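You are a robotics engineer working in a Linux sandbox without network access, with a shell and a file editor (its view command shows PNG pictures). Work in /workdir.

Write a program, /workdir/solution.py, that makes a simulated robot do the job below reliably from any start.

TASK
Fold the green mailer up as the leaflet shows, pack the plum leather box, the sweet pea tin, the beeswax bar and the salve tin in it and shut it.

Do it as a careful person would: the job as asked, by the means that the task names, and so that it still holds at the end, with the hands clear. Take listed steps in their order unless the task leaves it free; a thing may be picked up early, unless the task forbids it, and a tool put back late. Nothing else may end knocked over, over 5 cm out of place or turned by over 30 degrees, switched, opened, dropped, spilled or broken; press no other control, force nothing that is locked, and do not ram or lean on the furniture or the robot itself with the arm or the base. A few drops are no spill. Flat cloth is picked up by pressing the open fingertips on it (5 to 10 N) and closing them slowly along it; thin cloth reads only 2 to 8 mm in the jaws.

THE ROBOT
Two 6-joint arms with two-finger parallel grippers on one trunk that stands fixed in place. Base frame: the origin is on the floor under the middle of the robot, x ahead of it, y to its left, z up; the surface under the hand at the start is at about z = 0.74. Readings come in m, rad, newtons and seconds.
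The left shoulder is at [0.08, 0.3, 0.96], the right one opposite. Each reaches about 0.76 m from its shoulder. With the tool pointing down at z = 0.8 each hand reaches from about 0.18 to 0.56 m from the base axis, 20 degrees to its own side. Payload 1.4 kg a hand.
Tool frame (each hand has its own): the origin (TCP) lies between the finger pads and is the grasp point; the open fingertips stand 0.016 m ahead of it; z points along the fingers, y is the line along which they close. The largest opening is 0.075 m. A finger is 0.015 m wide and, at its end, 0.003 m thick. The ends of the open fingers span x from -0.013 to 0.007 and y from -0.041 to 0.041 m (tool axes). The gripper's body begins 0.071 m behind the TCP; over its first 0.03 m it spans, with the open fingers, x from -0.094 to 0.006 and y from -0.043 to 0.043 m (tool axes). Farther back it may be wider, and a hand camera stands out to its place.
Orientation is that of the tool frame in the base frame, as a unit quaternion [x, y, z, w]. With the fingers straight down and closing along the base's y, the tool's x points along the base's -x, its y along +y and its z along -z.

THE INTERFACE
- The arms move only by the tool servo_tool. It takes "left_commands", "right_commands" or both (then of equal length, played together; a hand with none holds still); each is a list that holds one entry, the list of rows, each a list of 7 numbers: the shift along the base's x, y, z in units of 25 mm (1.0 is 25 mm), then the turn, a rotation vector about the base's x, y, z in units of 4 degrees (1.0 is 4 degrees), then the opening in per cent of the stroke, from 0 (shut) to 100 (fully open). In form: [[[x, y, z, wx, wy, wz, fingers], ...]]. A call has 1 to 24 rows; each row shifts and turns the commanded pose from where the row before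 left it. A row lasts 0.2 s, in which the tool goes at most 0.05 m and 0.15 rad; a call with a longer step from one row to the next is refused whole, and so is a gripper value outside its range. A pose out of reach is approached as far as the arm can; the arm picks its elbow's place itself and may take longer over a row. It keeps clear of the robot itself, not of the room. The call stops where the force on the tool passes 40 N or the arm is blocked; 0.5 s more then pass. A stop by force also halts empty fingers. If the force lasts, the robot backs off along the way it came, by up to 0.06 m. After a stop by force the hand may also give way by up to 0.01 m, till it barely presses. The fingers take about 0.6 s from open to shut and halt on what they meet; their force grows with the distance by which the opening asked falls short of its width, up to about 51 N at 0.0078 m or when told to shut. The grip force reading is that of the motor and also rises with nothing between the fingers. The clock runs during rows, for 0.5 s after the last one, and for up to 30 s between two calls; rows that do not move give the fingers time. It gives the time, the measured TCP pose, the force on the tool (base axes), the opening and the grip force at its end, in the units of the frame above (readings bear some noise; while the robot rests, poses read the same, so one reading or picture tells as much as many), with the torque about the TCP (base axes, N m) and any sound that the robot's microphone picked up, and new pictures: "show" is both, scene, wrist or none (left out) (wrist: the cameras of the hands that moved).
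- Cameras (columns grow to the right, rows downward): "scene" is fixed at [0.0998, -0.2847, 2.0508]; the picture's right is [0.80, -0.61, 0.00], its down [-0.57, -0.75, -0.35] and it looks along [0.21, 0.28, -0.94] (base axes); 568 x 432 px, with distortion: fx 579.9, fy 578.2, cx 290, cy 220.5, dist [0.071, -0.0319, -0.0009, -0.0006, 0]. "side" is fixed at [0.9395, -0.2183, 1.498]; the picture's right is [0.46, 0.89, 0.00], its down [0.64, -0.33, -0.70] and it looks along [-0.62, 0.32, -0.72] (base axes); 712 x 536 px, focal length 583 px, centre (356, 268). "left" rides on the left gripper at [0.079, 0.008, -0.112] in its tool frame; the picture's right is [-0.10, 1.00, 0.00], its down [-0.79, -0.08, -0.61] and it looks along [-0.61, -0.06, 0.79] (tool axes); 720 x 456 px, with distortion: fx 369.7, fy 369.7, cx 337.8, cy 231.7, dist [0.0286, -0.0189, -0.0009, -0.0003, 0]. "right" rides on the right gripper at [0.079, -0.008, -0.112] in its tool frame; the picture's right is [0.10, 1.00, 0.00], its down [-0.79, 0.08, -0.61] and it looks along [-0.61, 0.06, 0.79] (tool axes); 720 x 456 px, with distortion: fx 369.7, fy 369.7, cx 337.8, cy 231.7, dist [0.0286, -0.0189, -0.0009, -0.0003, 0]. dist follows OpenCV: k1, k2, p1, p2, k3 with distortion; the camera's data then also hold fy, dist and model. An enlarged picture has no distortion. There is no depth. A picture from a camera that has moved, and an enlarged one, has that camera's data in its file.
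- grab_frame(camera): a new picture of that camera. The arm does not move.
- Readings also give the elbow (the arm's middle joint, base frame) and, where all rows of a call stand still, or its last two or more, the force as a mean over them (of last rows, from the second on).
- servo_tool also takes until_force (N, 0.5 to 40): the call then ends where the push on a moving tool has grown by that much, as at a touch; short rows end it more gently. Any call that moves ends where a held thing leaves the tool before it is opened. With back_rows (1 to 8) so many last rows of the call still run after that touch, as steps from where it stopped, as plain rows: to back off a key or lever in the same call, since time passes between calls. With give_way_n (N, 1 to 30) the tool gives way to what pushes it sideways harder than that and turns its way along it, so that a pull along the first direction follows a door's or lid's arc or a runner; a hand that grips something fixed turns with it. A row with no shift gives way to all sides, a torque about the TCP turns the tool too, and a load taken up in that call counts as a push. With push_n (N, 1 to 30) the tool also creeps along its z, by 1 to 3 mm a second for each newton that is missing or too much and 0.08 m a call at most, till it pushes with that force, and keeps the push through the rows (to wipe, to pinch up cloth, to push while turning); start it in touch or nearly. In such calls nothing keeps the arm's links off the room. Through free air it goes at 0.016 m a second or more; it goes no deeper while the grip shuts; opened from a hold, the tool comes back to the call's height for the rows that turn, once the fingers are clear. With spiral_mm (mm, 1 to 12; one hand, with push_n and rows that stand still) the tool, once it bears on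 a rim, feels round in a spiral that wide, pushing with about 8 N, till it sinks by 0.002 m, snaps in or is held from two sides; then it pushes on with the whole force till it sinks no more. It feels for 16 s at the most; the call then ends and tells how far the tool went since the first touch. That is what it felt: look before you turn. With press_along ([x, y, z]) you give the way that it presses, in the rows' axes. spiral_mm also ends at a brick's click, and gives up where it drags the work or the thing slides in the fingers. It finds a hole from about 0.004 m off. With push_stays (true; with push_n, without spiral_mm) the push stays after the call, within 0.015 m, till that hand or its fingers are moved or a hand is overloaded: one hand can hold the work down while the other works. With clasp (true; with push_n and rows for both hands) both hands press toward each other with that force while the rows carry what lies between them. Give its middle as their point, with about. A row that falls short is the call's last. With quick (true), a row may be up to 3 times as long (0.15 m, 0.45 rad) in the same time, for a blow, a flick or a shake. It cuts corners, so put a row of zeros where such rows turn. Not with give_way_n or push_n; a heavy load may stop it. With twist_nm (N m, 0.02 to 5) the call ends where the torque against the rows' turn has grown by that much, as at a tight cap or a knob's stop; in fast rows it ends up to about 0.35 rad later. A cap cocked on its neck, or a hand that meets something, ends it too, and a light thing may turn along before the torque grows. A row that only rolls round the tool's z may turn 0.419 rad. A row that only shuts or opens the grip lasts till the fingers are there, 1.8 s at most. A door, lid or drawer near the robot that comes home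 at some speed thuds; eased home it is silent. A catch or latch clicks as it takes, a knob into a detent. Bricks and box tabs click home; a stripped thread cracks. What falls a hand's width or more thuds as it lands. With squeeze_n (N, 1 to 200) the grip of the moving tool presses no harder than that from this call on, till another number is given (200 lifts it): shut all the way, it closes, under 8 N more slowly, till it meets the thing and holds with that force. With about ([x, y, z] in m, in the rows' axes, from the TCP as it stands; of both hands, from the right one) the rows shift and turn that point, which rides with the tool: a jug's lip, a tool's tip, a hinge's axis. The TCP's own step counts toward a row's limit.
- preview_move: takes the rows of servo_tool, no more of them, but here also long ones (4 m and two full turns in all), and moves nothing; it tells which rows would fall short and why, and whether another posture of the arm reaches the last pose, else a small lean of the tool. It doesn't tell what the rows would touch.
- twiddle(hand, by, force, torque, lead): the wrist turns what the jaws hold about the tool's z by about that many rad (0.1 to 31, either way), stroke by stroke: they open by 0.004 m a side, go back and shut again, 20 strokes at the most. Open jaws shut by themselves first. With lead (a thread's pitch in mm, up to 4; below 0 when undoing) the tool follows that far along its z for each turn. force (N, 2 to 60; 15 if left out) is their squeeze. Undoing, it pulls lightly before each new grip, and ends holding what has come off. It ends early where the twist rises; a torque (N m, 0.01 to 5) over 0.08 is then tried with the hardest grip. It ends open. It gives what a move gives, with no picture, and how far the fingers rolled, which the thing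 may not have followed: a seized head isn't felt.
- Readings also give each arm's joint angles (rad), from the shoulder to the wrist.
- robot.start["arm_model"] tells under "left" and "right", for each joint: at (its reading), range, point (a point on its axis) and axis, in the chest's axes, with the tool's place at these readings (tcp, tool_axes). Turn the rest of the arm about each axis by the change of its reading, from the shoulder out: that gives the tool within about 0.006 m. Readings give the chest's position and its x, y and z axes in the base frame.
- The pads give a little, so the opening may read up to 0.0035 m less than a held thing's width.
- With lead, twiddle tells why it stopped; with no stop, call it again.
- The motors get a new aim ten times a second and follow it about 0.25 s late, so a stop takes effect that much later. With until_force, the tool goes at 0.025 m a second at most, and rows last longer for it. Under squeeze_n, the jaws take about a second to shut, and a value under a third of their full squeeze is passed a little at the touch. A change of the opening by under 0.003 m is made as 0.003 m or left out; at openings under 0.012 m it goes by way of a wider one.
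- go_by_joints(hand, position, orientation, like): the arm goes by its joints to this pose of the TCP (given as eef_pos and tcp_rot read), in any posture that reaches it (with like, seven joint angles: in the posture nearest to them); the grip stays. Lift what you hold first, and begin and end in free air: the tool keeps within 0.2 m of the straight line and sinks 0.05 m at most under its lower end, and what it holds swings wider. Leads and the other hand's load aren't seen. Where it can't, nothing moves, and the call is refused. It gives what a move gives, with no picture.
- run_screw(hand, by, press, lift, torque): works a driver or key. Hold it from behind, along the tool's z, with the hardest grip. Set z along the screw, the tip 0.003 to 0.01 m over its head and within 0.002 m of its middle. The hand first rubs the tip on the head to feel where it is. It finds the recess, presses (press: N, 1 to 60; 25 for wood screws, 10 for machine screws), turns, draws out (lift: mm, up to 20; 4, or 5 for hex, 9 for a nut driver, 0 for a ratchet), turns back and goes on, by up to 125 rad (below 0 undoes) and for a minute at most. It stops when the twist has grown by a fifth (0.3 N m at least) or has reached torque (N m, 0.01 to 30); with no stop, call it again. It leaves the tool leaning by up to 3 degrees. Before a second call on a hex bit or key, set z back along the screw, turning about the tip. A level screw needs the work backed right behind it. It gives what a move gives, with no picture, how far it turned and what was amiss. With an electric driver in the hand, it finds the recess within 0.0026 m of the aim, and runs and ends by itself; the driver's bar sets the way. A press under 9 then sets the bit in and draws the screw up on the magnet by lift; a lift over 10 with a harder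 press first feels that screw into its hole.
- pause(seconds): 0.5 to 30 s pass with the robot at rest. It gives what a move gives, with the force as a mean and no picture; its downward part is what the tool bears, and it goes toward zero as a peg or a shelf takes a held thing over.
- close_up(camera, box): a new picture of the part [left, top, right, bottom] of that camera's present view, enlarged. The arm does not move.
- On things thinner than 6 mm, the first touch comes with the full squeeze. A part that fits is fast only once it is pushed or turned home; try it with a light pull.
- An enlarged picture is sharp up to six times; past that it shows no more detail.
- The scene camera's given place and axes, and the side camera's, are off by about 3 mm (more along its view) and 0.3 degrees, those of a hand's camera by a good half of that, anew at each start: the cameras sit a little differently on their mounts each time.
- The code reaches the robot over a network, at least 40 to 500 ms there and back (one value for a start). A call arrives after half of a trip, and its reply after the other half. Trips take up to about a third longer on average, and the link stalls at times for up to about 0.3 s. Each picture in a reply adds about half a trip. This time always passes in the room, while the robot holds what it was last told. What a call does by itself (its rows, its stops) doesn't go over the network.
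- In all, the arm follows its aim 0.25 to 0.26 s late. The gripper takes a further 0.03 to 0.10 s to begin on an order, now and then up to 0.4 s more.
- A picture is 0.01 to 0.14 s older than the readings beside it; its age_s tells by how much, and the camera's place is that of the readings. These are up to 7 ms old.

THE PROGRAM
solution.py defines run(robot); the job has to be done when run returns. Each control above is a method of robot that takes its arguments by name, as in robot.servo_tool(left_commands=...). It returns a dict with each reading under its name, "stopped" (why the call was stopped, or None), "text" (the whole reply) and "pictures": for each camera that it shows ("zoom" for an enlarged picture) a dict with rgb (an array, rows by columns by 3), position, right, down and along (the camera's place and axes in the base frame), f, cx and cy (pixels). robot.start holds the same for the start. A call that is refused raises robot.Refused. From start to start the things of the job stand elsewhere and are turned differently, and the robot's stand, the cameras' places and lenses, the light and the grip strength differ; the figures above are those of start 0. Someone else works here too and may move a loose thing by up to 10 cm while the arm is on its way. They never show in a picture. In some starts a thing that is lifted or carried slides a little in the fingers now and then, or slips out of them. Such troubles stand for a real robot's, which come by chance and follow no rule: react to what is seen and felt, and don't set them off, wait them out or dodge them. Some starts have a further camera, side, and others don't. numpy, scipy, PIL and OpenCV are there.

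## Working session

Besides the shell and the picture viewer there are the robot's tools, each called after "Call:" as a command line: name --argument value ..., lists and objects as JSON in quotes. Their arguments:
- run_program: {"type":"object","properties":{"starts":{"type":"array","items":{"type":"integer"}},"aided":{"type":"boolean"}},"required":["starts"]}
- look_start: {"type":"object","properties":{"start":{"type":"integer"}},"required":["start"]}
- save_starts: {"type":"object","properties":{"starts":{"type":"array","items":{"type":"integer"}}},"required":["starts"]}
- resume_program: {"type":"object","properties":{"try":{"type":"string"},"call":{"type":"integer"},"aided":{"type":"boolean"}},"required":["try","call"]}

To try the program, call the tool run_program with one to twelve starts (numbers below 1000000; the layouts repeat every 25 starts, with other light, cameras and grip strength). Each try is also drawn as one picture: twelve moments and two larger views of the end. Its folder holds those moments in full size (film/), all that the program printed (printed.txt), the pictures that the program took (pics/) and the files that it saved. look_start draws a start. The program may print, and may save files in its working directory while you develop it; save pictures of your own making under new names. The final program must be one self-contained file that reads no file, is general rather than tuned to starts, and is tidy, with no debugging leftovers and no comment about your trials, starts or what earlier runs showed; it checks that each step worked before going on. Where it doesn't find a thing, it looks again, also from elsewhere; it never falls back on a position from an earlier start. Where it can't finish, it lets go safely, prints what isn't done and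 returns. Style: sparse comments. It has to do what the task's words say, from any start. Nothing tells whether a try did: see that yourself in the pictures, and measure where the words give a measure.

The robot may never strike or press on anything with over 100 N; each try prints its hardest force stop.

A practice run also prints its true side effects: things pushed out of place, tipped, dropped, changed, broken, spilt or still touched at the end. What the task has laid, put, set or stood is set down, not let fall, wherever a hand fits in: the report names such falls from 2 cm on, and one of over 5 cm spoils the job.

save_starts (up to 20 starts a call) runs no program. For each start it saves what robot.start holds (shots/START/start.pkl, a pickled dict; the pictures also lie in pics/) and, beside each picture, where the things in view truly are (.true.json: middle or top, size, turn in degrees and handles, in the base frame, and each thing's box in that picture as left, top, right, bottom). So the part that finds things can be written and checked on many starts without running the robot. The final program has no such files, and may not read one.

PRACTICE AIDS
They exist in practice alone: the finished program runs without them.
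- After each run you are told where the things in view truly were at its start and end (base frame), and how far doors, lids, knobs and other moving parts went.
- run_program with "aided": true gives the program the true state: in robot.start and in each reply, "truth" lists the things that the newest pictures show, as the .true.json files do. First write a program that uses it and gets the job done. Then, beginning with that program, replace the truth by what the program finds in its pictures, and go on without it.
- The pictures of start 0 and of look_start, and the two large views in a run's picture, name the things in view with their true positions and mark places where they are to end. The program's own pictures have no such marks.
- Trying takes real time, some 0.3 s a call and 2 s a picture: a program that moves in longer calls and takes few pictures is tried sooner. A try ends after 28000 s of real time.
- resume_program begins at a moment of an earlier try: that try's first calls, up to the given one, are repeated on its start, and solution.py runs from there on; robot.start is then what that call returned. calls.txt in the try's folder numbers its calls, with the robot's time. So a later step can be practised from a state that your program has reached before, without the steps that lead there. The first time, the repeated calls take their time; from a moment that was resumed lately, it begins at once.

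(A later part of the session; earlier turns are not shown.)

```bash
cd /workdir; cat src/k_job.py
```

```text
TRIES, SETBACKS = 5, 12
NUDGES = mm((8, 0, 0), (-8, 0, 0), (18, 0, 0), (0, 25, 0), (0, -25, 0))


class Job(Packer):
    """Chooses each step from what is seen of the mailer and the items, so that one that failed is taken again."""

    def __init__(self, robot):
        super().__init__(robot)
        self.goal, self.astray, self.checked, self.stuck = None, False, False, set()

    def find_mailer(self, views):
        belief = self.belief
        belief.set('place', (0.38, 0, 0), belief.first[belief.at['place']])
        if belief.search(views, 0.208, rad(45)) < 0.4:
            return False
        seen, found = sum(belief.fit(views).values())
        return found > max(40, 0.5 * seen)

    def lookouts(self, turn, lean, height, aside):
        """Clear poses from which the hands' cameras see the blank."""
        middle, space, aims = apply(self.belief.M, (0.03, 0, 0)), self.space(), {}
        for hand, s in SIDE.items():
            R = rot(EZ, -s * rad(turn)) @ DOWN @ rot(EY, rad(lean[0])) @ rot(EX, s * rad(lean[1]))
            wanted = middle + 0.11 * R[:, 0] * (1, 1, 0) + (0, s * aside, height)
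            offsets = np.array(list(product(steps(-0.1, 0.1, 0.025), s * steps(0, 0.12, 0.03), (0, 0.03))))
            T = pose(R, wanted + offsets)
            cost = space.cost(hand, T, SPAN, 0.012) + 1e3 * (s * (T[:, 1, 3] - middle[1] / 2) < 0.12)
            aims[hand] = Aim(T[(cost + 100 * np.linalg.norm(offsets, axis=1)).argmin()], SPAN)
            space = space.beside(hand, aims[hand].T, SPAN)
        return aims

    def survey(self):
        """Find the blank and the items, and learn the arms' offsets by looking at the blank from several sides."""
        pictures = {camera: self.call('grab_frame', camera=camera)['pictures'][camera] if self.fixed else picture
                    for camera, picture in self.robot.start['pictures'].items()}
        self.fixed = {camera: self.view(camera, picture) for camera, picture in pictures.items() if camera not in HANDS}
        views = list(self.fixed.values())
        if not self.find_mailer(views if self.tries['find the mailer'] > 1 else [self.fixed['scene']]):
            aside = self.tries['find the mailer'] % 2 * 0.1 * EY
            self.move({hand: [Aim(shifted(arm.T, 0.03 * EZ)), Aim(shifted(PARKED[hand].T, SIDE[hand] * aside))] for hand, arm in self.arms.items()})
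            return
        self.belief.fit([self.view(camera, picture) for camera, picture in pictures.items() if camera != 'scene'])
        self.home, self.edge = self.belief.M[:3, 3], self.outline()[:, 0].min() - 0.015
        for arm in self.arms.values():
            arm.aim = Aim(arm.T, STROKE)
        for lookout in ((100, (10, 10), 0.1, 0.06), (30, (0, -14), 0.13, 0.08), (85, (-12, 0), 0.08, 0.03)):
            self.arrange(self.lookouts(*lookout))
            views += self.look(HANDS)[0]
        for view in views:
            self.belief.aim(view)
        self.seek(views)

    def in_the_way(self, goal):
        room = self.crowding(np.concatenate([apply(T, ITEMS[name].rim) for name, (T, _) in self.things.items()]), goal)
        return [name for name, part in zip(self.things, np.split(room, len(self.things))) if part.min() < 0.008]

    def choose_place(self):
        """Where to fold: within easy reach, on the table, short of the leaflet and with few items in the way."""
        places = []
        for x, y, turn in product(steps(0.37, 0.42, 0.01), steps(-0.11, 0.11, 0.02), (0, -4, 4)):
            beyond = max(self.edge + 0.119 - x, x - self.home[0] - 0.088, abs(y - self.home[1]) - 0.1, 0)
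            cost = ((x - 0.39) / 0.015) ** 2 + (y / 0.06) ** 2 + (turn / 3) ** 2 + (beyond / 0.002) ** 2
            places.append((cost, pose(rot(EZ, rad(55 * y - 3 * np.sign(y) + turn)), (x, y, TABLE_Z))))
        return min((M for cost, M in places if cost < min(places, key=itemgetter(0))[0] + 12), key=lambda M: next(
            cost for cost, other in places if other is M) + sum(30 if name in self.stuck else 6 for name in self.in_the_way(M)))

    def clearing(self, goal):
        for name in self.in_the_way(goal):
            if name not in self.stuck:
                return f'move the {name} aside', lambda: self.clear(name, goal)

    def nearer(self, name):
        """The free hands, the one nearer to this item first."""
        return sorted((hand for hand in HANDS if not self.grips(hand)), key=lambda hand: -SIDE[hand] * self.things[name][0][1, 3])

    def clear(self, name, goal):
        plan = cheapest((self.plan_fetch(hand, name, goal) for hand in self.nearer(name)), 40)
        if plan:
            self.carry(plan, name)
        else:
            self.stuck.add(name)
            self.goal = self.choose_place()

    def plan_wall(self, hand, wall, angles, goal=None):
        """A hoist of a wall by this hand's ear to one of these angles; on the way, the mailer is dragged to the goal."""
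        M, now, plans = self.belief.M, self.belief.angles[wall], []
        for angle in angles:
            states = [{wall: a} for a in steps(now, angle if goal is None else 35, 12)]
            if goal is not None:
                states += [{wall: 35, 'floor': between(M, goal, share)} for share in (0.25, 0.5, 0.75)]
                states += [{wall: a, 'floor': goal} for a in (*steps(35, angle, 12), angle - 15, 32)]
            plans.append(dearer(self.plan_hoist(hand, wall, states), 2 * (angles[0] - angle)))
            if plans[-1] and plans[-1].cost < 25:
                break
        return cheapest(plans)

    def turn_wall(self, wall, angles, goal=None):
        """Pry one of a wall's ears up, take it by both edges and turn the wall by it."""
        def plans():
            for hand in sorted(HANDS, key=lambda hand: -SIDE[hand] * self.belief.M[1, 3]):
                plan, ear = self.plan_wall(hand, wall, angles, goal), f'{hand} {wall} ear'
                if plan and self.belief.angles[ear] < 9:
                    plan = dearer(self.plan_pry(hand, wall), plan.cost + 15)
                yield dearer(plan, 20 * self.tries[ear] + 25 * (goal is None and SIDE[hand] * self.belief.M[1, 3] < 0))

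        plan = best_plan(plans(), f'{wall} wall', 30)
        hand, ear = plan.hand, f'{plan.hand} {wall} ear'
        self.tries[ear] += 1
        if self.belief.angles[ear] < 9:
            self.pry(plan)
            self.creased(ear, 40)
            self.review(ear)
            if self.belief.angles[ear] < 9:
                self.watch_for_items(apply(self.belief.poses()[ear], PANELS[ear].spots.mean(0)))
                raise Failure('the ear did not rise')
            plan = best_plan([self.plan_wall(hand, wall, angles, goal)], 'ear')
        self.hoist(plan)
        return ear, max(state[wall] for state in plan.states)

    def watch_for_items(self, point):
        """See whether an item has been put where a finger was to go."""
        views = [*map(self.grab, HANDS), *self.zooms(point, 0.14)]
        for name, (T, _) in list(self.things.items()):
            if np.linalg.norm(T[:3, 3] - point) < 0.2:
                self.spot(name, views, pose(p=(*point[:2], T[2, 3])), 0.1, SURE)

    def start_back(self):
        ear, angle = self.turn_wall('back', (65, 55, 45), self.goal)
        self.let_go()
        self.belief.put(self.goal, 0.006)
        self.creased('back', angle - 10)
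        self.review('back', ear)

    def plan_back(self, hand, reach):
        angles = [*steps(min(self.belief.angles['back'], 100) - 1, 118, 12), 124, 128, 131, 140, 150]
        spots = [mm(np.interp(a, (50, 85, 118, 124, 131), (reach, 200, 180, 160, 121)), SIDE[hand] * np.interp(a, (25, 50, 90, 131), (128, 116, 102, 70)), 0)
                 for a in angles]
        return self.plan_push(hand, ('back', f'{hand} wing', 'lid', 'tuck'), spots, [{'back': a} for a in angles], SIDES[OTHER[hand]][::2], 16)

    def fold_back(self):
        """Fold the back wall far over, so that it springs back to upright."""
        self.push(best_plan((self.plan_back(hand, reach) for reach in (195, 178) for hand in HANDS), 'lid', 70))
        self.review('back', 'lid', 'left back ear', 'right back ear')

    def start_front(self):
        ear, angle = self.turn_wall('front', (55, 48, 41))
        self.belief.set('front', rad(angle - 4), rad(6))
        self.review('front', ear)

    def stand_front(self):
        hands = [hand for hand in HANDS if not self.grips(hand)]
        self.grip_front(best_plan((dearer(self.plan_grip(hand), self.belief.angles[f'{hand} front ear']) for hand in hands), 'front wall'))
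        self.belief.loosen('place', (0.006, 0.006, 0.03))
        self.review(None, 'left front ear', 'right front ear')

    def fold_ear(self, hand, wall):
        ear = f'{hand} {wall} ear'
        states = [{ear: a} for a in steps(self.belief.angles[ear] - 1, 158, 15)]
        spots = [mm(x, SIDE[hand] * y, 0) for x, y in {'front': ((-104, 150), (-112, 155), (-95, 145)), 'back': ((93, 150), (104, 155), (88, 142))}[wall]]
        self.push(best_plan((self.plan_push(hand, (ear,), spot, states) for spot in spots), ear, 50))
        self.review(ear, wall)

    def raise_back(self, hand):
        states = [{'back': a} for a in steps(self.belief.angles['back'] - 3, 95, 8)]
        spots = [mm(x, SIDE[hand] * y, 0) for x, y in ((200, 104), (230, 104), (175, 104), (250, 85))]
        self.push(best_plan((self.plan_push(hand, (f'{hand} wing', 'lid'), spot, states) for spot in spots), 'lid', 25))
        self.review('back', 'lid')

    def brace(self, hand):
        self.bridge(best_plan([self.plan_bridge(hand)], 'ears'))
        self.review()

    def lift_side(self, hand):
        (outer, *others), tries = SIDES[hand], self.tries[f'lift the {hand} side']
        self.pry(best_plan([self.plan_flap(hand, *((6, 3), (4.5, 5), (6, 8))[tries % 3])], 'side'))
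        self.creased(outer, 56)
        self.review(outer, *others)
        if self.belief.angles[outer] < 12:
            self.watch_for_items(apply(self.belief.M, (0, 0.27 * SIDE[hand], 0)))

    def fold_side(self, hand):
        self.roll_side(best_plan([self.plan_side(hand)], 'side'))
        if self.holding == hand:
            self.review(None, 'front', 'back')
        else:
            self.belief.loosen('place', (0.004, 0.004, 0.02))
            self.look(folds=SIDES[hand])

    def shift_box(self, goal):
        if self.grip not in ('front', 'side'):
            self.grip_side(next(hand for hand in HANDS if SIDES[hand][0] in self.belief.locked))
        self.slide(goal)

    def nudge_box(self):
        self.astray = False
        self.shift_box(shifted(self.goal, NUDGES[(self.tries['shift the mailer'] - 1) % len(NUDGES)]))

    def centre_box(self):
        """Slide the box to the middle, as far as the items beside it allow."""
        self.goal = BOX_PLACE
        for share in (1, 0.75, 0.5, 0.25):
            goal = between(self.belief.M, BOX_PLACE, share)
            if all(abs(T[1, 3] - goal[1, 3]) > 0.21 or (goal - self.belief.M)[1, 3] * T[1, 3] < 0
                   for name, (T, _) in self.things.items() if name not in self.packed):
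                shift, turn = distance(self.belief.M, goal)
                return self.shift_box(goal) if shift > 0.012 or turn > rad(4) else None

    def pack(self):
        """Pack an item; failing that, bring one nearer; failing that, slide the box away from one."""
        self.let_go()
        names, M = [name for name in ITEMS if name not in self.packed], self.belief.M
        found = []
        for planner, extra, which in ((self.plan_pack, 0, 0), (self.plan_fetch, 25, 0), (self.plan_pack, 0, 1)):
            for name in names:
                T = inv(M) @ self.things[name][0]
                plan = dearer(planner(self.nearer(name)[which], name), extra + 40 * bool(extra) * self.tries['fetch ' + name])
                if not plan and np.all(np.abs(T[:2, 3]) < (0.06, 0.1)):
                    self.packed[name] = T
                    return
                found += [(plan, name)] * bool(plan)
                if plan and plan.cost < 30 + extra:
                    break
            else:
                continue
            break
        if not found:
            return self.shift_box(shifted(M, -0.04 * np.sign((self.things[names[0]][0] - M)[1, 3]) * EY))
        plan, name = min(found, key=lambda pair: pair[0].cost)
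        self.tries['fetch ' + name] += not plan.boxed
        self.checked = False
        self.carry(plan, name)

    def check_contents(self):
        self.arrange(PARKED)
        views, _ = self.look()
        unseen = [name for name in ITEMS if not self.spot(name, views, self.things[name][0], 0.03, LIKELY)]
        views = self.tiles() if unseen else ()
        for name in unseen:
            self.spot(name, views, pose(p=(0.45, 0, TABLE_Z + ITEMS[name].half[2])), (0.3, 0.53), SURE + 0.03)
        self.checked = True

    def crease_tuck(self):
        hand = HANDS[1 - self.tries['fold the tuck'] % 2]
        self.grip_side(OTHER[hand])
        self.fold_tuck(best_plan((self.plan_tuck(hand, *angles) for angles in ((110, -13), (102, -15), (96, -20))), 'tuck', 15))
        self.review('tuck', 'lid')

    def crease_wing(self, hand):
        self.grip_side(OTHER[hand])
        self.fold_wing(best_plan([self.plan_wing(hand)], 'wing'), 0.019 - 0.003 * self.tries[f'fold the {hand} wing'])
        self.review(f'{hand} wing', 'lid')

    def shut_lid(self):
        self.let_go()
        self.backstop(best_plan((dearer(self.plan_backstop(hand), 10 * self.tries[hand + ' backstop']) for hand in HANDS), 'back wall', 0))
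        self.tries[self.holding + ' backstop'] += 1
        self.shut(best_plan((self.plan_shut(OTHER[self.holding], slope) for slope in (15, 25, 35)), 'lid', 0))
        self.belief.set('lid', rad(88), rad(20))
        self.belief.set('tuck', rad(90), rad(5))
        self.review('lid')
        self.arrange(PARKED)
        self.review('lid', 'tuck')

    def press_lid(self):
        plan = best_plan(map(self.plan_press, HANDS), 'lid')
        self.press(plan.hand, self.begin(plan)[0].T, HOLD)
        self.arrange(PARKED)
        self.belief.loosen('lid', rad(5))
        self.review('lid')

    def folding(self):
        angles, locked = self.belief.angles, len(self.belief.locked)
        if self.grip == 'front' and angles['front'] < 75 or self.grip == 'ears' and min(angles['front'], angles['back']) < 84:
            return 'take a new hold', lambda: (self.let_go(), self.review('front', 'back'))
        if not locked and self.grip not in ('front', 'ears'):
            if angles['front'] > 30:
                return 'stand the front wall up', self.stand_front
            self.goal = self.choose_place() if self.goal is None else self.goal
            shift, turn = distance(self.belief.M, self.goal)
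            if angles['back'] < 10 or angles['back'] < 40 and (shift > 0.016 or turn > rad(7)) and self.tries['start the back wall'] < 3:
                return self.clearing(self.goal) or ('start the back wall', self.start_back)
            if angles['back'] < 80 - 8 * self.tries['fold the back wall']:
                return 'fold the back wall', self.fold_back
            return self.clearing(self.belief.M) or ('start the front wall', self.start_front)
        if self.astray and self.grip != 'ears':
            return 'shift the mailer', self.nudge_box
        if locked == 6:
            return None
        if not self.grip:
            return 'hold the box', lambda: self.grip_side(next(hand for hand in HANDS if SIDES[hand][0] in self.belief.locked))
        hand = OTHER[self.holding]
        for wall in ('front', 'back'):
            if angles[f'{hand} {wall} ear'] < 76 - 6 * self.tries[f'fold the {hand} {wall} ear']:
                return f'fold the {hand} {wall} ear', lambda: self.fold_ear(hand, wall)
        if self.grip == 'front':
            if angles['back'] < 68:
                return 'raise the back wall', lambda: self.raise_back(hand)
            return 'brace the walls', lambda: self.brace(hand)
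        if angles[f'{hand} outer'] < 12:
            return self.clearing(self.belief.M) or (f'lift the {hand} side', lambda: self.lift_side(hand))
        return f'fold the {hand} side', lambda: self.fold_side(hand)

    def packing(self):
        if not self.tries['centre the box']:
            return 'centre the box', self.centre_box
        if len(self.packed) < len(ITEMS):
            return f'pack item {len(self.packed) + 1} of {len(ITEMS)}', self.pack
        if not self.checked:
            return 'check the contents', self.check_contents
        if not self.tries['centre the packed box']:
            return 'centre the packed box', self.centre_box

    def closing(self):
        angles = self.belief.angles
        lid = angles['lid'] + angles['back'] - 90
        if lid < 68:
            if angles['tuck'] < 40:
                return 'fold the tuck', self.crease_tuck
            for hand in sorted(HANDS, key=self.grips):
                if angles[f'{hand} wing'] < 77:
                    return f'fold the {hand} wing', lambda: self.crease_wing(hand)
            return 'shut the lid', self.shut_lid
        if lid < 88 - self.tries['press the lid home']:
            return 'press the lid home', self.press_lid

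    def next_step(self):
        if self.home is None:
            return 'find the mailer', self.survey
        for name in ITEMS:
            if name not in self.things:
                return f'find the {name}', self.seek
        return self.folding() or self.packing() or self.closing()

    def withdraw(self, hand):
        """Take a hand off whatever it may touch."""
        aim, other = self.arms[hand].aim, self.arms[OTHER[hand]].aim
        if aim.gap < 0.005 < self.arms[hand].gap + 0.003 and self.arms[hand].gap > 0.001:
            self.move({hand: [Aim(aim.T, min(self.arms[hand].gap + 0.02, STROKE), rows=3)]}, squeeze_n=200)
        gap, space = self.arms[hand].aim.gap, self.space().beside(OTHER[hand], other.T, other.gap, other.push)
        if aim.push.any() or space.cost(hand, aim.T[None], gap, 0.006)[0] > 30:
            self.move({hand: [Aim(aim.T), Aim(self.way_off(hand, aim.T, gap, space))]}, 0.012)

    def recover(self, failure):
        self.cargo.clear()
        stalled = isinstance(failure, NoPlan)
        if self.holding and (self.grip not in ('front', 'ears', 'side') or stalled and self.grip == 'ears' or not self.arms[self.holding].aim.push.any()):
            self.let_go()
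        for hand in HANDS:
            if hand != self.holding:
                self.withdraw(hand)
        self.astray |= stalled
        self.belief.loosen('place', (0.004, 0.004, 0.02))
        self.review(None, *set(FOLDS) - self.belief.locked)

    def work(self):
        """Returns what could not be done, or None."""
        troubles, setbacks = (Failure, ValueError, self.robot.Refused), 0
        for what, step in iter(self.next_step, None):
            setbacks += self.tries[what] > 0
            self.tries[what] += 1
            if self.tries[what] > TRIES or setbacks > SETBACKS:
                with suppress(*troubles):
                    self.let_go()
                    self.arrange(PARKED)
                return what
            self.announce(what)
            try:
                step()
            except troubles as failure:
                print(f'Could not {what} at this try: {failure}')
                self.trouble(failure)
                with suppress(*troubles):
                    self.recover(failure)
```

```bash
cd /workdir; cat src/g_work.py
```

```text
def facing(z, x):
    z = unit(z)
    x = unit(x - z * (z @ x))
    return np.c_[x, np.cross(z, x), z]


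def by_tip(R, point, tip=TIP):
    return pose(R, point - R @ tip)


def upright(most):
    return ORIENTATIONS[-ORIENTATIONS[:, 2, 2] > np.cos(rad(most))]


def crease(fold, angle, rest):
    """About the torque that holds a crease at this angle."""
    return PANELS[fold].length * (0.75 + angle / 400) * min((angle - rest) / (12 + 0.8 * max(rest, 0)), 1)


def rest_after(angle):
    return 0.58 * (angle - 12)


DIRECTIONS = np.array([unit(d) for d in product((-1, -0.4, 0, 0.4, 1), repeat=3) if max(map(abs, d)) == 1])
HOLD, CLAMP, BRIDGE, SQUEEZE, SPAN = 20, 14, 22, 28, 0.07
ROUTES = ((0.02, 12), (0.008, 150), (0.002, 150))
# Rolling a side: angles of its two top creases, the fingertip's place on the inner wall, tilt, push, drag, the outer finger's place.
ROLL = ((23, 9, 36, 11, 2, 0.5, 200), (30, 9, 26, 11, 3, 1, 200), (55, 9, 24, 11, 3.6, 0.5, 200), (80, 10, 24, 12, 4.3, 0.5, 200),
        (95, 18, 24, 12, 4.6, 1, 132), (93, 42, 29, 9, 4.3, 2, 126), (92, 62, 38, 4, 3.5, 2, 118), (90, 77, 46, 0, 3, 2, 115),
        (90, 84, 49, 0, 1, 1, 114))
SIDES = {hand: [f'{hand} {name}' for name in ('outer', 'top', 'inner')] for hand in HANDS}
HOLDING = np.array([rot(EZ, rad(turn)) @ DOWN @ rot(EY, rad(lean)) for turn in range(0, 360, 30) for lean in (-12, 0, 12, 24)])
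PARKED = {hand: Aim(pose(facing(-EZ, np.array([-0.5, s, 0])), (0.31, 0.3 * s, 0.93)), 0.04) for hand, s in SIDE.items()}


class Plan:
    """A stroke of one hand from a free entry on, with the pose in which the other hand holds the mailer down."""

    def __init__(self, cost, hand, entry, path, hold=None):
        self.cost, self.hand, self.entry, self.path, self.hold = cost, hand, entry, path, hold


class Key:
    """A moment of a stroke across a crease. The fingertip's place and its push are given outward and up."""

    def __init__(self, state, tip, tilt, gap, push):
        self.state, self.tip, self.tilt, self.gap, self.push = state, np.array(tip), tilt, gap, push


def dearer(plan, by):
    if plan:
        plan.cost += by
    return plan


def cheapest(plans, good=10):
    """The first plan that is good enough, else the best, else None."""
    found = []
    for plan in filter(None, plans):
        found.append(plan)
        if plan.cost < good:
            break
    return min(found, key=lambda plan: plan.cost, default=None)


def best_plan(plans, what, good=10):
    plan = cheapest(plans, good)
    if not plan:
        raise NoPlan(f'no hand can get at the {what}')
    return plan


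class Hands(Sight):
    """Travel through free space, and holding the mailer.

    The holding hand either presses it down, or has a grip: on an 'ear', the 'front', both 'ears', a 'side' or the 'back'."""

    holding, grip, way_out = None, None, None

    def fences(self):
        """Boxes round the leaflet and the neighbouring workplace; an item that lies there shows that they end sooner."""
        for T, _ in self.things.values():
            x, y, _ = T[:3, 3] - self.home
            if x > 0.3 and abs(y) > 0.12:
                self.bounds[int(y > 0)] = min(self.bounds[int(y > 0)], abs(y) - 0.06)
            self.bounds[2] = max(self.bounds[2], 0.075 - y)
        right, left, far = self.bounds
        leaflet = pose(rot(EY, rad(27)), self.home + 0.335 * EX) @ pose(p=(0.1, (left - right) / 2, 0.1))
        return [(leaflet, np.array([0.1, (left + right) / 2, 0.26])), (pose(p=self.home + (0.1, -0.2 - far, 0)), mm(400, 200, 150))]

    def space(self, changes=None, without=()):
        panels = {name: T for name, T in self.belief.poses(changes).items() if name not in without}
        return Space(panels, self.fences() + [box for name, box in self.things.items() if name not in without], self.cargo)

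    def grips(self, hand):
        return self.holding == hand and self.grip is not None

    def hold(self, hand, way_out, grip=None):
        self.let_go()
        self.holding, self.way_out, self.grip = hand, way_out, grip

    def room(self, hand, changes=None, without=(), alone=False):
        """The space of a working hand, beside the other one where that grips a wall or is to be parked."""
        other, space = OTHER[hand], self.space(changes, without)
        aim = self.arms[other].aim if self.grips(other) else PARKED[other] if alone else None
        return space.beside(other, aim.T, aim.gap, aim.push) if aim else space

    def way(self, hand, start, goal, space):
        """Aims along a clear way. The jaws change their opening on the way, or else travel with the smaller one."""
        wide, small = (choice((start, goal), key=lambda aim: aim.gap) for choice in (max, min))
        choices = [{start.gap, goal.gap}]
        if wide.gap > small.gap and all(space.cost(hand, wide.T[None], gap)[0] < 30 for gap in steps(small.gap, wide.gap, 0.01)[:-1]):
            choices.append({small.gap})
        for ask, gaps in product(ROUTES, choices):
            poses = route(hand, start.T, goal.T, gaps, space, *ask)
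            if poses:
                near = sum(space.cost(hand, np.array(poses), max(gaps), extra) > 30 for extra in (0.018, 0.035))
                pace = 0.45 + 0.45 * np.max([np.pad(near, 2)[k:k + len(poses)] for k in (1, 2, 3)], 0)
                first, last = (gap if gap in gaps else small.gap for gap in (start.gap, goal.gap))
                way = [Aim(T, last if k > len(poses) // 3 else first, rows=pace[k]) for k, T in enumerate(poses)]
                return [Aim(start.T, first, rows=3)] * int(first != start.gap) + way + [Aim(goal.T, goal.gap, rows=0.01 if last == goal.gap else 3)]

    def ways(self, goals):
        """Clear ways for the hands, taken in the order given, or None."""
        now, ways, alone = {hand: arm.aim for hand, arm in self.arms.items()}, {}, self.space()
        for hand, goal in goals.items():
            other = now[OTHER[hand]]
            space = alone.beside(OTHER[hand], other.T, other.gap, other.push)
            if space.cost(hand, goal.T[None], goal.gap)[0] > alone.cost(hand, goal.T[None], goal.gap)[0] + TIGHT:
                return None
            ways[hand], now[hand] = self.way(hand, now[hand], goal, space), goal
            if not ways[hand]:
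                return None
        return ways

    def together(self, ways):
        balls = []
        for hand, way in ways.items():
            at = spread(self.arms[hand].aim, way, 0.045, 0.135)[1]
            balls.append(body(hand, solve_joints(hand, np.array([at(t).T for t in np.arange(1, 20) / 20])), STROKE, COARSE))
        return apart(*balls).min() > ARM_MARGIN

    def arrange(self, goals, last=False):
        """Bring the hands to these aims through free space."""
        goals = {hand: goal for hand, goal in goals.items()
                 if max(*distance(self.arms[hand].aim.T, goal.T), abs(self.arms[hand].aim.gap - goal.gap)) > 1e-4}
        if not goals:
            return
        if self.holding in goals:
            self.let_go()
        ways = self.ways(goals) or len(goals) > 1 and self.ways(dict(reversed(goals.items())))
        if not ways:
            if last:
                raise Failure('there is no clear way for the hands')
            self.arrange({hand: Aim(PARKED[hand].T, 0) if hand in self.cargo else PARKED[hand]
                          for hand in HANDS if hand in goals or not self.grips(hand)}, True)
            return self.arrange(goals, True)
        for batch in [ways] if len(ways) > 1 and self.together(ways) else [dict([way]) for way in ways.items()]:
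            self.move(batch, 0.045, 0.135, carrying=bool(self.cargo))

    def alone(self, hand, goal):
        """Bring a hand to this aim, and the other out of its way unless it has a grip."""
        other = OTHER[hand]
        self.arrange({hand: goal} if self.grips(other) else {other: PARKED[other], hand: goal})

    def way_off(self, hand, T, gap, space):
        """The nearest free pose to which a hand gets straight from where it touches."""
        lengths = np.arange(0.007, 0.08, 0.007)
        poses = pose(p=DIRECTIONS[:, None] * lengths[:, None]) @ T
        pierced = space.pierced(hand, np.concatenate([[[T]] * len(poses), poses], 1), gap)
        best = np.argsort(space.cost(hand, poses[:, 1], gap, 0.009) + 1e4 * pierced[:, 3])[:36]
        poses = poses[best]
        cost = space.cost(hand, poses.reshape(-1, 4, 4), gap, 0.009).reshape(poses.shape[:2]) + 1e4 * pierced[best]
        total = np.cumsum(cost, 1) / 4 + 6 * cost + 400 * lengths + 3 * (poses[:, -1:, :3, 3] - T[:3, 3]) @ T[:3, 2] / lengths[-1]
        return poses[:, 2:].reshape(-1, 4, 4)[total[:, 2:].argmin()]

    def holder(self, hand, names, spaces, points, pushes):
        """The best pose in which an open hand holds the mailer down against these pushes, its lack of room and its drawbacks."""
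        M, poses = self.belief.M, self.belief.poses()
        grid = np.array([(x, y, CARD) for x in np.arange(-0.05, 0.26, 0.025) for y in np.arange(-0.224, 0.23, 0.032)])
        T = M @ by_tip(HOLDING[None], grid[:, None]).reshape(-1, 4, 4)
        if self.holding == hand:
            T = np.r_[T, [self.arms[hand].aim.T]]
        for jaw in (1, -1):
            tips = T[:, :3] @ (0, jaw * SPAN / 2, TIP[2], 1)
            T = T[np.min([PANELS[name].beyond(apply(inv(poses[name]), tips)[:, :2]) for name in names], 0) < -0.009]
        twist = np.abs(np.cross(T[:, None, :3, 3] - points, pushes)[..., 2]).max(1)
        wish = (twist / 0.12) ** 2 + (deg(np.arccos(-T[:, 2, 2])) / 8) ** 2 + 4 * np.any(T != self.arms[hand].aim.T, (1, 2))
        strokes = np.stack([pose(p=0.03 * EZ) @ T] + [T] * len(spaces), 1)
        best, worst = choose(hand, strokes, [Station(spaces[0], SPAN)] + [Station(space, SPAN, -HOLD * EZ) for space in spaces], wish)
        return T[best], worst, wish[best]

    def held(self, cost, hand, entry, path, states, supports=('floor',)):
        """The plan for a stroke through these states with a hold by the other hand, or None."""
        if self.grips(OTHER[hand]):
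            return Plan(cost, hand, entry, path)
        spaces = [self.space(state).beside(hand, aim.T, aim.gap, aim.push) for state, aim in zip(states, path)]
        points, pushes = np.array([apply(aim.T, TIP) for aim in path]), np.array([aim.push for aim in path])
        hold, tight, drawback = self.holder(OTHER[hand], supports, spaces, points, pushes)
        log('   plan', hand, round(cost), round(tight), round(drawback, 1), (apply(inv(self.belief.M), hold[:3, 3]) * 1000).round())
        return Plan(cost + tight + drawback, hand, entry, path, hold) if tight < TIGHT else None

    def begin(self, plan):
        """Go to the plan's entry, hold the mailer down, look from close by and move the plan to where the mailer is seen."""
        other, before = OTHER[plan.hand], self.belief.M
        if plan.hold is None:
            self.alone(plan.hand, plan.entry)
        elif self.holding == other and np.all(plan.hold == self.arms[other].aim.T):
            self.arrange({plan.hand: plan.entry})
        else:
            self.arrange({plan.hand: plan.entry, other: Aim(shifted(plan.hold, 0.03 * EZ), SPAN)})
        if plan.hold is not None and self.holding != other:
            self.arrange({other: Aim(shifted(plan.hold, 0.03 * EZ), SPAN)})
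            self.move({other: [Aim(shifted(plan.hold, 0.009 * EZ))]}, 0.012)
            self.touch({other: [Aim(plan.hold), Aim(plan.hold, SPAN, -2 * EZ, 3), Aim(plan.hold, SPAN, -HOLD * EZ)]})
            self.hold(other, 0.03 * EZ)
        self.glance(plan.hand)
        shift, turn = distance(self.belief.M, before)
        if shift > 0.012 or turn > rad(5):
            raise Failure('the mailer has moved')
        change = self.belief.M @ inv(before)
        return [Aim(change @ aim.T, aim.gap, change[:3, :3] @ aim.push) for aim in plan.path]

    def touch(self, paths):
        """A slow move into contact; a force stop at the first touch is no harm."""
        try:
            self.move(paths, 0.003)
        except Stopped:
            self.move(paths, 0.002)

    def let_go(self):
        hand = self.holding
        if hand:
            T, self.holding, self.grip = self.arms[hand].aim.T, None, None
            if self.arms[hand].aim.gap < 0.005:
                self.move({hand: [Aim(T, push=-EZ / 2)]})
                self.arms[hand].contact = TIP
                self.move({hand: [Aim(T, min(self.arms[hand].gap + 0.024, STROKE))]}, squeeze_n=200)
                self.move({hand: [Aim(shifted(T, self.way_out))]}, 0.018)
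            else:
                self.move({hand: [Aim(T, push=-2 * EZ), Aim(shifted(T, 0.005 * EZ), rows=1.5), Aim(shifted(T, self.way_out))]}, 0.02)
            self.arms[hand].contact = TIP

    def slide(self, goal):
        """Drag the mailer to this pose by the wall that is gripped, if the hand can."""
        hand, M = self.holding, self.belief.M
        places = [between(M, goal, share) for share in steps(0, 1, 0.25)]
        path = np.array([place @ inv(M) @ self.arms[hand].aim.T for place in places])
        costs = [self.room(hand, {'floor': place}, PANELS, True).cost(hand, T[None], 0.01, push=-CLAMP * EZ)[0] for place, T in zip(places, path)]
        log('   slide', hand, np.round(costs))
        if max(costs) < costs[0] + TIGHT:
            self.arrange({OTHER[hand]: PARKED[OTHER[hand]]})
            self.move({hand: [Aim(T, 0, -1.5 * EZ) for T in path]}, 0.012, 0.06)
            self.move({hand: [Aim(path[-1], 0, -CLAMP * EZ, 3)]})
            self.way_out = goal[:3, :3] @ M[:3, :3].T @ self.way_out
            self.belief.put(goal, 0.006)
            self.look()

    def creased(self, fold, angle):
        self.belief.set(fold, max(self.belief[fold][0], rad(rest_after(angle))), rad(4 + angle / 25))


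class Work(Hands):
    """The strokes that fold the card."""

    def edge_keys(self, fold, name, spot, way, finger, angles, force, depth, tilt, gap, bend=()):
        """Keys that push a panel's edge up; force, depth, tilt and gap are tables over the angle."""
        keys, start, sunk = [], angles[0], None
        for angle in angles:
            state = {fold: angle, **{other: max(self.belief.angles[other], min(0.8 * (angle - start), most)) for other, most in zip(bend, (24, 11))}}
            edge = apply(panel_poses(np.eye(4), {**self.belief.angles, **state})[name], spot)
            u, z, sunk = edge @ way, edge[2], min(edge[2], 0.015) if sunk is None else sunk
            push, deep, lean, wide = (np.interp(angle, *table) for table in (force, depth, tilt, gap))
            need = crease(fold, angle, start)
            lift = max((need - push * z) / max(u - PANELS[fold].point @ way, 0.01), -0.3 * push)
            deep, lean = max(deep / 1000, sunk), rad(lean)
            u += (finger < 0) * (0.003 + 0.107 * deep) - deep * np.sin(lean)
            keys.append(Key(state, (u, max(z - deep * np.cos(lean), 0)), deg(lean), wide / 1000, (-push, lift)))
        return keys

    def plan_across(self, hand, way, finger, keys, places, leans, touched, supports=('floor',), signs=(1, -1)):
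< truncated lines 284-334 >
...:
        """Lift a flat panel by the friction of a finger pad against its edge."""
        arc = self.meet(plan)
        if arc:
            self.move({plan.hand: arc}, 0.009)
            self.report()
        self.leave(plan.hand, SIDE[plan.hand] * self.belief.M[:3, 1])

    def plan_grip(self, hand):
        """A grip on the front wall, from its present slant to upright."""
        M, s, now = self.belief.M, SIDE[hand], self.belief.angles['front']
        axis, angles = (PANELS['front'].point, EY), steps(max(now, min(now + 25, 62)), 87, 12)
        strokes, wish = [], []
        for y, lean in product((45, 60, 75), (8, 16, 24)):
            upright = by_tip(rot(EX, -s * rad(lean)) @ facing(-EZ, s * EY), mm(-66.5, s * y, 41))
            arc = [hinge(*axis, rad(a - 90)) @ upright for a in angles]
            first = by_tip(arc[0][:3, :3], apply(hinge(*axis, rad(now - 90)) @ upright, TIP))
            strokes.append(M @ [shifted(first, -0.05 * first[:3, 2]), first, *arc])
            wish.append(((y - 60) / 10) ** 2 + ((lean - 16) / 5) ** 2)
        stations = [Station(self.room(hand, None, without, True), 0.04) for without in ([], ['front'])]
        stations += [Station(self.space({'front': a}, ['front']), 0, -CLAMP * EZ * (a > 86)) for a in angles]
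        best, worst = choose(hand, np.array(strokes), stations, wish)
        log('   grip', hand, round(worst), best)
        if worst < TIGHT:
            entry, first, *arc = strokes[best]
            return Plan(worst, hand, Aim(entry, 0.04), [Aim(first, 0.04)] + [Aim(T, 0, -3 * EZ) for T in arc])

    def grip_front(self, plan):
        """Grip the front wall and stand it upright; this hand then holds the mailer."""
        hand, (first, shut, *arc) = plan.hand, self.begin(plan)
        self.move({hand: [Aim(shifted(first.T, -0.03 * first.T[:3, 2]))]}, 0.012)
        self.settle([hand], 0.004)
        self.move({hand: [first]}, 0.012)
        self.move({hand: [Aim(first.T, 0.018), Aim(shut.T, 0, -EZ, 3)]}, rest=2, squeeze_n=40)
        self.let_go()
        self.move({hand: arc + [Aim(arc[-1].T, 0, -CLAMP * EZ)]}, 0.008, 0.06)
        self.hold(hand, -0.045 * arc[-1].T[:3, 2], 'front')
        self.belief.set('front', rad(87), rad(3))

    def plan_bridge(self, hand):
        """The open fingers' slanted edges laid across both ears of one side, which holds the front and the back upright."""
        s, ear, now = SIDE[hand], f'{hand} back ear', self.belief.angles['back']
        angles, ears, gap = steps(now, 92, 10), [ear, f'{hand} front ear'], 0.066
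        frames = [self.belief.poses({'back': a})[ear] for a in angles]
        options, strokes = list(product((36, 40, 45, 50), (-0.01, 0, 0.012), (-10, 0, 10))), []
        for lean, along, turn in options:
            R = self.belief.M[:3, :3] @ rot(EZ, rad(turn)) @ rot(EX, -s * rad(lean)) @ facing(-EZ, -s * EY)
            bar = SLANT + along * unit((-88, 0, -73)) + EY * np.sign(R[:, 1] @ self.belief.M[:3, 0]) * (gap / 2 + 0.0025)
            path = [by_tip(R, apply(frame, mm(129.5, s * 134, 1.4)), bar) for frame in frames]
            strokes.append([shifted(path[0], 0.03 * EZ), *path])
        pushes = [-crease('back', a, now - 3) / 0.029 * frame[:3, 0] for a, frame in zip(angles, frames)]
        stations = [Station(self.room(hand), gap)] + [Station(self.room(hand, {'back': a}, ears), gap, push) for a, push in zip(angles, pushes)]
        stations[-1].push = -BRIDGE * EZ
        best, worst = choose(hand, np.array(strokes), stations, [((lean - 41) / 4) ** 2 + (along / 0.008) ** 2 + (turn / 4) ** 2 for lean, along, turn in options])
        log('   bridge', hand, round(worst), options[best])
        if worst < TIGHT:
            entry, *path = strokes[best]
            return Plan(worst, hand, Aim(entry, gap), [Aim(T, gap, push) for T, push in zip(path, pushes)])

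    def bridge(self, plan):
        hand, path = plan.hand, self.begin(plan)
        self.arms[hand].contact = SLANT
        self.move({hand: [Aim(shifted(path[0].T, 0.008 * EZ))]}, 0.012)
        self.settle([hand], 0.004)
        self.move({hand: path + [Aim(path[-1].T, push=-BRIDGE * EZ, rows=3)]}, 0.006)
        self.report()
        self.hold(hand, 0.03 * EZ, 'ears')
        for wall in ('front', 'back'):
            self.belief.set(wall, rad(91), rad(2))

    def plan_flap(self, hand, force, tilt):
        outer, top, inner = SIDES[hand]
        way = SIDE[hand] * EY
        keys = self.edge_keys(outer, inner, 0.2483 * way, way, 1, (0, 4, 9, 16, 24, 33, 44, 56), ((10, 35, 60), (force, 2.8, 1.5)),
                              ((24, 56), (0, 12)), ([0], [tilt]), ([0], [60]), (top, inner))
        leans = [(-SIDE[hand] * a, -SIDE[hand] * b, (a / 3) ** 2 + ((b - a) / 12) ** 2) for a in range(-4, 13, 4) for b in range(-8, 33, 8)]
        return self.plan_across(hand, way, 1, keys, [(x, 0) for x in mm(-16, -8, 0, 8, 16)], leans, SIDES[hand])

    def plan_side(self, hand):
        outer, top, inner = SIDES[hand]
        way = SIDE[hand] * EY
        keys = self.edge_keys(outer, inner, 0.2483 * way, way, -1, steps(self.belief.angles[outer], 80, 12), ((35, 60), (2.2, 1.4)),
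                              ([0], [24]), ([0], [11]), ((35, 70), (52, 70)), (top, inner))
        for first, second, radius, tilt, force, drag, outside in ROLL:
            state = {outer: 90, top: first, inner: second}
            frame = panel_poses(np.eye(4), state)[inner]
            tip = apply(frame, (0.1831 + radius / 1000) * way)
            u, push = tip @ way + 0.003 * (first < 70), force * frame[:3, 2] + drag * frame[:3, :3] @ way
            keys.append(Key(state, (u, tip[2]), tilt, min(outside / 1000 - u, 0.07), (min(push @ way, 0), push[2])))
        places = [(-SIDE[hand] * x, ((x - 0.012) / 0.008) ** 2) for x in mm(4, 12, 20)]
        leans = [(-SIDE[hand] * a, -SIDE[hand] * b, ((b - a) / 12) ** 2 + ((b - 42) / 3) ** 2) for a in range(0, 33, 8) for b in (39, 42, 45)]
        return self.plan_across(hand, way, -1, keys, places, leans, [outer, top, inner, f'{hand} front ear', f'{hand} back ear'], signs=[SIDE[hand]])

    def roll_side(self, plan):
        """Pry a side up, roll its inner wall over and squeeze it home; this hand then grips the side."""
        hand, arc = plan.hand, self.meet(plan)
        out = SIDE[hand] * self.belief.M[:3, 1]
        if not arc:
            return self.leave(hand, out)
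        self.move({hand: arc[:-4]}, 0.012)
        self.report()
        self.move({hand: arc[-4:]}, 0.007)
        self.report()
        self.seat(hand)

    def pinch(self, hand, squeeze):
        """Shut the jaws on a side wall; returns the pose into which the wall has drawn them."""
        arm, across = self.arms[hand], self.belief.M[:3, 1]
        self.move({hand: [Aim(arm.aim.T, 0)]}, rest=2, squeeze_n=squeeze)
        return shifted(arm.aim.T, across * ((arm.T - arm.aim.T)[:3, 3] @ across))

    def seat(self, hand):
        """Pinch a rolled side shut and press its tabs home with the palm; this hand then grips the side."""
        arm, clicks = self.arms[hand], self.clicks
        for squeeze, force in ((40, 24), (50, 30)):
            T = self.pinch(hand, squeeze)
            self.report()
            low = shifted(T, (TABLE_Z + 0.075 - apply(T, PALM)[2]) * EZ)
            arm.contact = PALM
            self.move({hand: [Aim(T, 0, rows=2), Aim(low, 0, -10 * EZ, 4), Aim(low, 0, -force * EZ, 5)]}, 0.004, rest=2, squeeze_n=6)
            self.report()
            if self.clicks >= clicks + 2:
                break
            self.move({hand: [Aim(low, 0, -2 * EZ), Aim(T, 0, rows=2)]})
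        if self.clicks == clicks:
            arm.contact = TIP
            self.move({hand: [Aim(T, 0.04, rows=3), Aim(shifted(T, 0.03 * EZ)), Aim(shifted(T, 0.1 * EZ), SPAN)]}, 0.015, squeeze_n=200)
            for name in SIDES[hand]:
                self.creased(name, 90)
            return
        self.move({hand: [Aim(low, 0, -CLAMP * EZ, 3)]}, squeeze_n=30)
        self.hold(hand, 0.075 * EZ, 'side')
        self.belief.lock(SIDES[hand])

    def plan_astride(self, hand):
        """The open jaws lowered over a folded side wall."""
        options = list(product((42, 34, 50, 26, 58), (-12, -24, 0, -36)))
        poses = self.belief.M @ np.array([by_tip(rot(EY, -rad(lean)) @ DOWN, mm(x, SIDE[hand] * 104.5, 42)) for lean, x in options])
        strokes = np.stack([pose(p=0.05 * EZ) @ poses, poses, poses], 1)
        stations = [Station(self.room(hand), 0.036), Station(self.room(hand, None, SIDES[hand]), 0.036),
                    Station(self.space(None, SIDES[hand] + [f'{hand} wing']), 0.01, -CLAMP * EZ)]
        best, worst = choose(hand, strokes, stations, [abs(lean - 41) / 5 + abs(x + 14) / 10 for lean, x in options])
        log('   astride', hand, round(worst), options[best])
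        if worst < TIGHT:
            return Plan(worst, hand, Aim(strokes[best, 0], 0.036), [Aim(poses[best], 0.036)])

    def grip_side(self, hand):
        """Hold the box by a side wall."""
        if not (self.holding == hand and self.grip == 'side'):
            self.let_go()
            aim, = self.begin(best_plan([self.plan_astride(hand)], 'side wall'))
            self.move({hand: [Aim(shifted(aim.T, 0.04 * EZ), rows=2), aim]}, 0.012)
            T = self.pinch(hand, 35)
            self.hold(hand, 0.05 * EZ, 'side')
            if self.arms[hand].gap < 0.004:
                self.let_go()
                raise Failure('the grip missed the side wall')
            self.move({hand: [Aim(T, 0, -CLAMP * EZ, 3)]})

    def plan_hoist(self, hand, wall, states):
        """A grip on both edges of a raised ear that takes its wall through these states."""
        s, frames = SIDE[hand], np.array([self.belief.poses(state)[wall] for state in states])
        options = list(product((1, -1), range(-8, 49, 8)))
        grips = [by_tip(rot(EX, -s * rad(lean)) @ facing(-EZ, x * EY), mm(-100 * PANELS[wall].axis[1], s * (133 - lean / 6), 3.3 + 0.1 * abs(lean)))
                 for x, lean in options]
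        strokes = np.array([[frames[0] @ shifted(T, 0.04 * EZ), *(frames @ T)] for T in grips])
        stations = [Station(self.room(hand, alone=True), STROKE)]
        stations += [Station(self.room(hand, state, [f'{hand} {wall} ear'], True), 0.064) for state in states]
        best, worst = choose(hand, strokes, stations, [(lean / 12) ** 2 for _, lean in options])
        log('   hoist', hand, wall, round(max(state[wall] for state in states)), round(worst), options[best])
        if worst < TIGHT:
            entry, *path = strokes[best]
            plan = Plan(worst, hand, Aim(entry, STROKE), [Aim(T, STROKE, -1.3 * EZ) for T in path])
            plan.states = states
            return plan

    def hoist(self, plan):
        hand, (grip, *arc) = plan.hand, self.begin(plan)
        up = unit((plan.entry.T - plan.path[0].T)[:3, 3])
        self.move({hand: [Aim(shifted(grip.T, 0.022 * up))]}, 0.012)
        self.settle([hand], 0.003)
        self.move({hand: [Aim(shifted(grip.T, 0.007 * up))]}, 0.008)
        self.touch({hand: [Aim(grip.T, push=-EZ)]})
        self.move({hand: [Aim(grip.T, 0, -EZ)]}, rest=2, squeeze_n=SQUEEZE)
        self.hold(hand, -0.058 * grip.T[:3, 2], 'ear')
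        if self.arms[hand].gap < 0.05:
            raise Failure('the grip missed the ear')
        self.move({hand: [Aim(aim.T, 0, aim.push) for aim in arc]}, 0.01, 0.08)
        self.way_out = -0.058 * arc[-1].T[:3, 2]
        self.report()

    def behind(self, hand, names, spot, frame):
        """Puts the shut fingers, however they are turned, against the panels' outer face with their tips at the spot."""
        centres, radii, jaws = FINE[hand]
        near = (jaws != 0) & (centres[:, 2] > -0.03)
        centres, radii = centres[near] - TIP, radii[near]

        def place(R):
            X = centres @ R.transpose(0, 2, 1) @ frame[:3, :3]
            flat = (X[..., :2] + spot[:2]).reshape(-1, 2)
            over = np.min([PANELS[name].beyond(flat) for name in names], 0).reshape(X.shape[:2]) < 0.003
            sink = np.where(over, X[..., 2] + radii, 0).max(1)
            points = apply(frame, spot) - sink[:, None] * frame[:3, 2]
            return by_tip(R, points), (sink / 0.003) ** 2 + 8 * (1 + R[:, 2, 2]) ** 2 + 4 * (1 - R[:, :, 2] @ frame[:3, 2])

        return place

    def plan_push(self, hand, names, spots, states, supports=('floor',), press=0):
        frames = [self.belief.poses(state)[names[0]] for state in states]
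        spots, stations, other = np.broadcast_to(spots, (len(states), 3)), [], OTHER[hand]
        for k, (state, frame, spot) in enumerate(zip(states, frames, spots)):
            fold, angle = next(iter(state.items()))
            lever = np.linalg.norm(np.cross(spot - PANELS[fold].point, PANELS[fold].axis))
            push = crease(fold, angle, states[0][fold]) / lever * frame[:3, 2] - press * (k == len(states) - 1) * EZ
            stations.append(Station(self.room(hand, state), 0, push, self.behind(hand, names, spot, frame)))
        path, worst = steer(hand, stations)
        for again in (True, False):
            if worst > TIGHT:
                log('   steer', hand, worst)
                return None
            aims = [Aim(T, 0, station.push) for T, station in zip(path, stations)]
            plan = self.held(worst, hand, None, aims, states, supports)
            if plan:
                space = self.room(hand) if plan.hold is None else self.space().beside(other, plan.hold, SPAN, -HOLD * EZ)
                plan.entry, plan.states = Aim(self.way_off(hand, path[0], 0, space), 0), states
                return plan
            if again:
                points, pushes = np.array([T[:3, 3] for T in path]), np.array([station.push for station in stations])
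                guess = [station.space.beside(hand, by_tip(facing(f[:3, 2] * 0.3 - EZ - 0.7 * SIDE[hand] * EY, -EX), p), 0)
                         for station, f, p in zip(stations, frames, points)]
                hold = self.holder(other, supports, guess, points, pushes)[0]
                for station in stations:
                    station.space = station.space.beside(other, hold, SPAN, -HOLD * EZ)
                path, worst = steer(hand, stations)

    def push(self, plan):
        """Fold through the plan's states with shut fingertips."""
        hand, path = plan.hand, self.begin(plan)
        self.move({hand: path[:1]}, 0.008)
        self.move({hand: path[1:]}, 0.014)
        self.report()
        (fold, angle), = plan.states[-1].items()
        self.creased(fold, angle)
        rests, other = self.belief.angles, self.arms[OTHER[hand]].aim
        back = [aim.T for aim, state in zip(path, plan.states) if state[fold] > rests[fold] - 25]
        off = self.way_off(hand, back[0], 0, self.space().beside(OTHER[hand], other.T, other.gap, other.push))
        self.move({hand: [Aim(T) for T in back[::-1] + [off]]}, 0.025)
```

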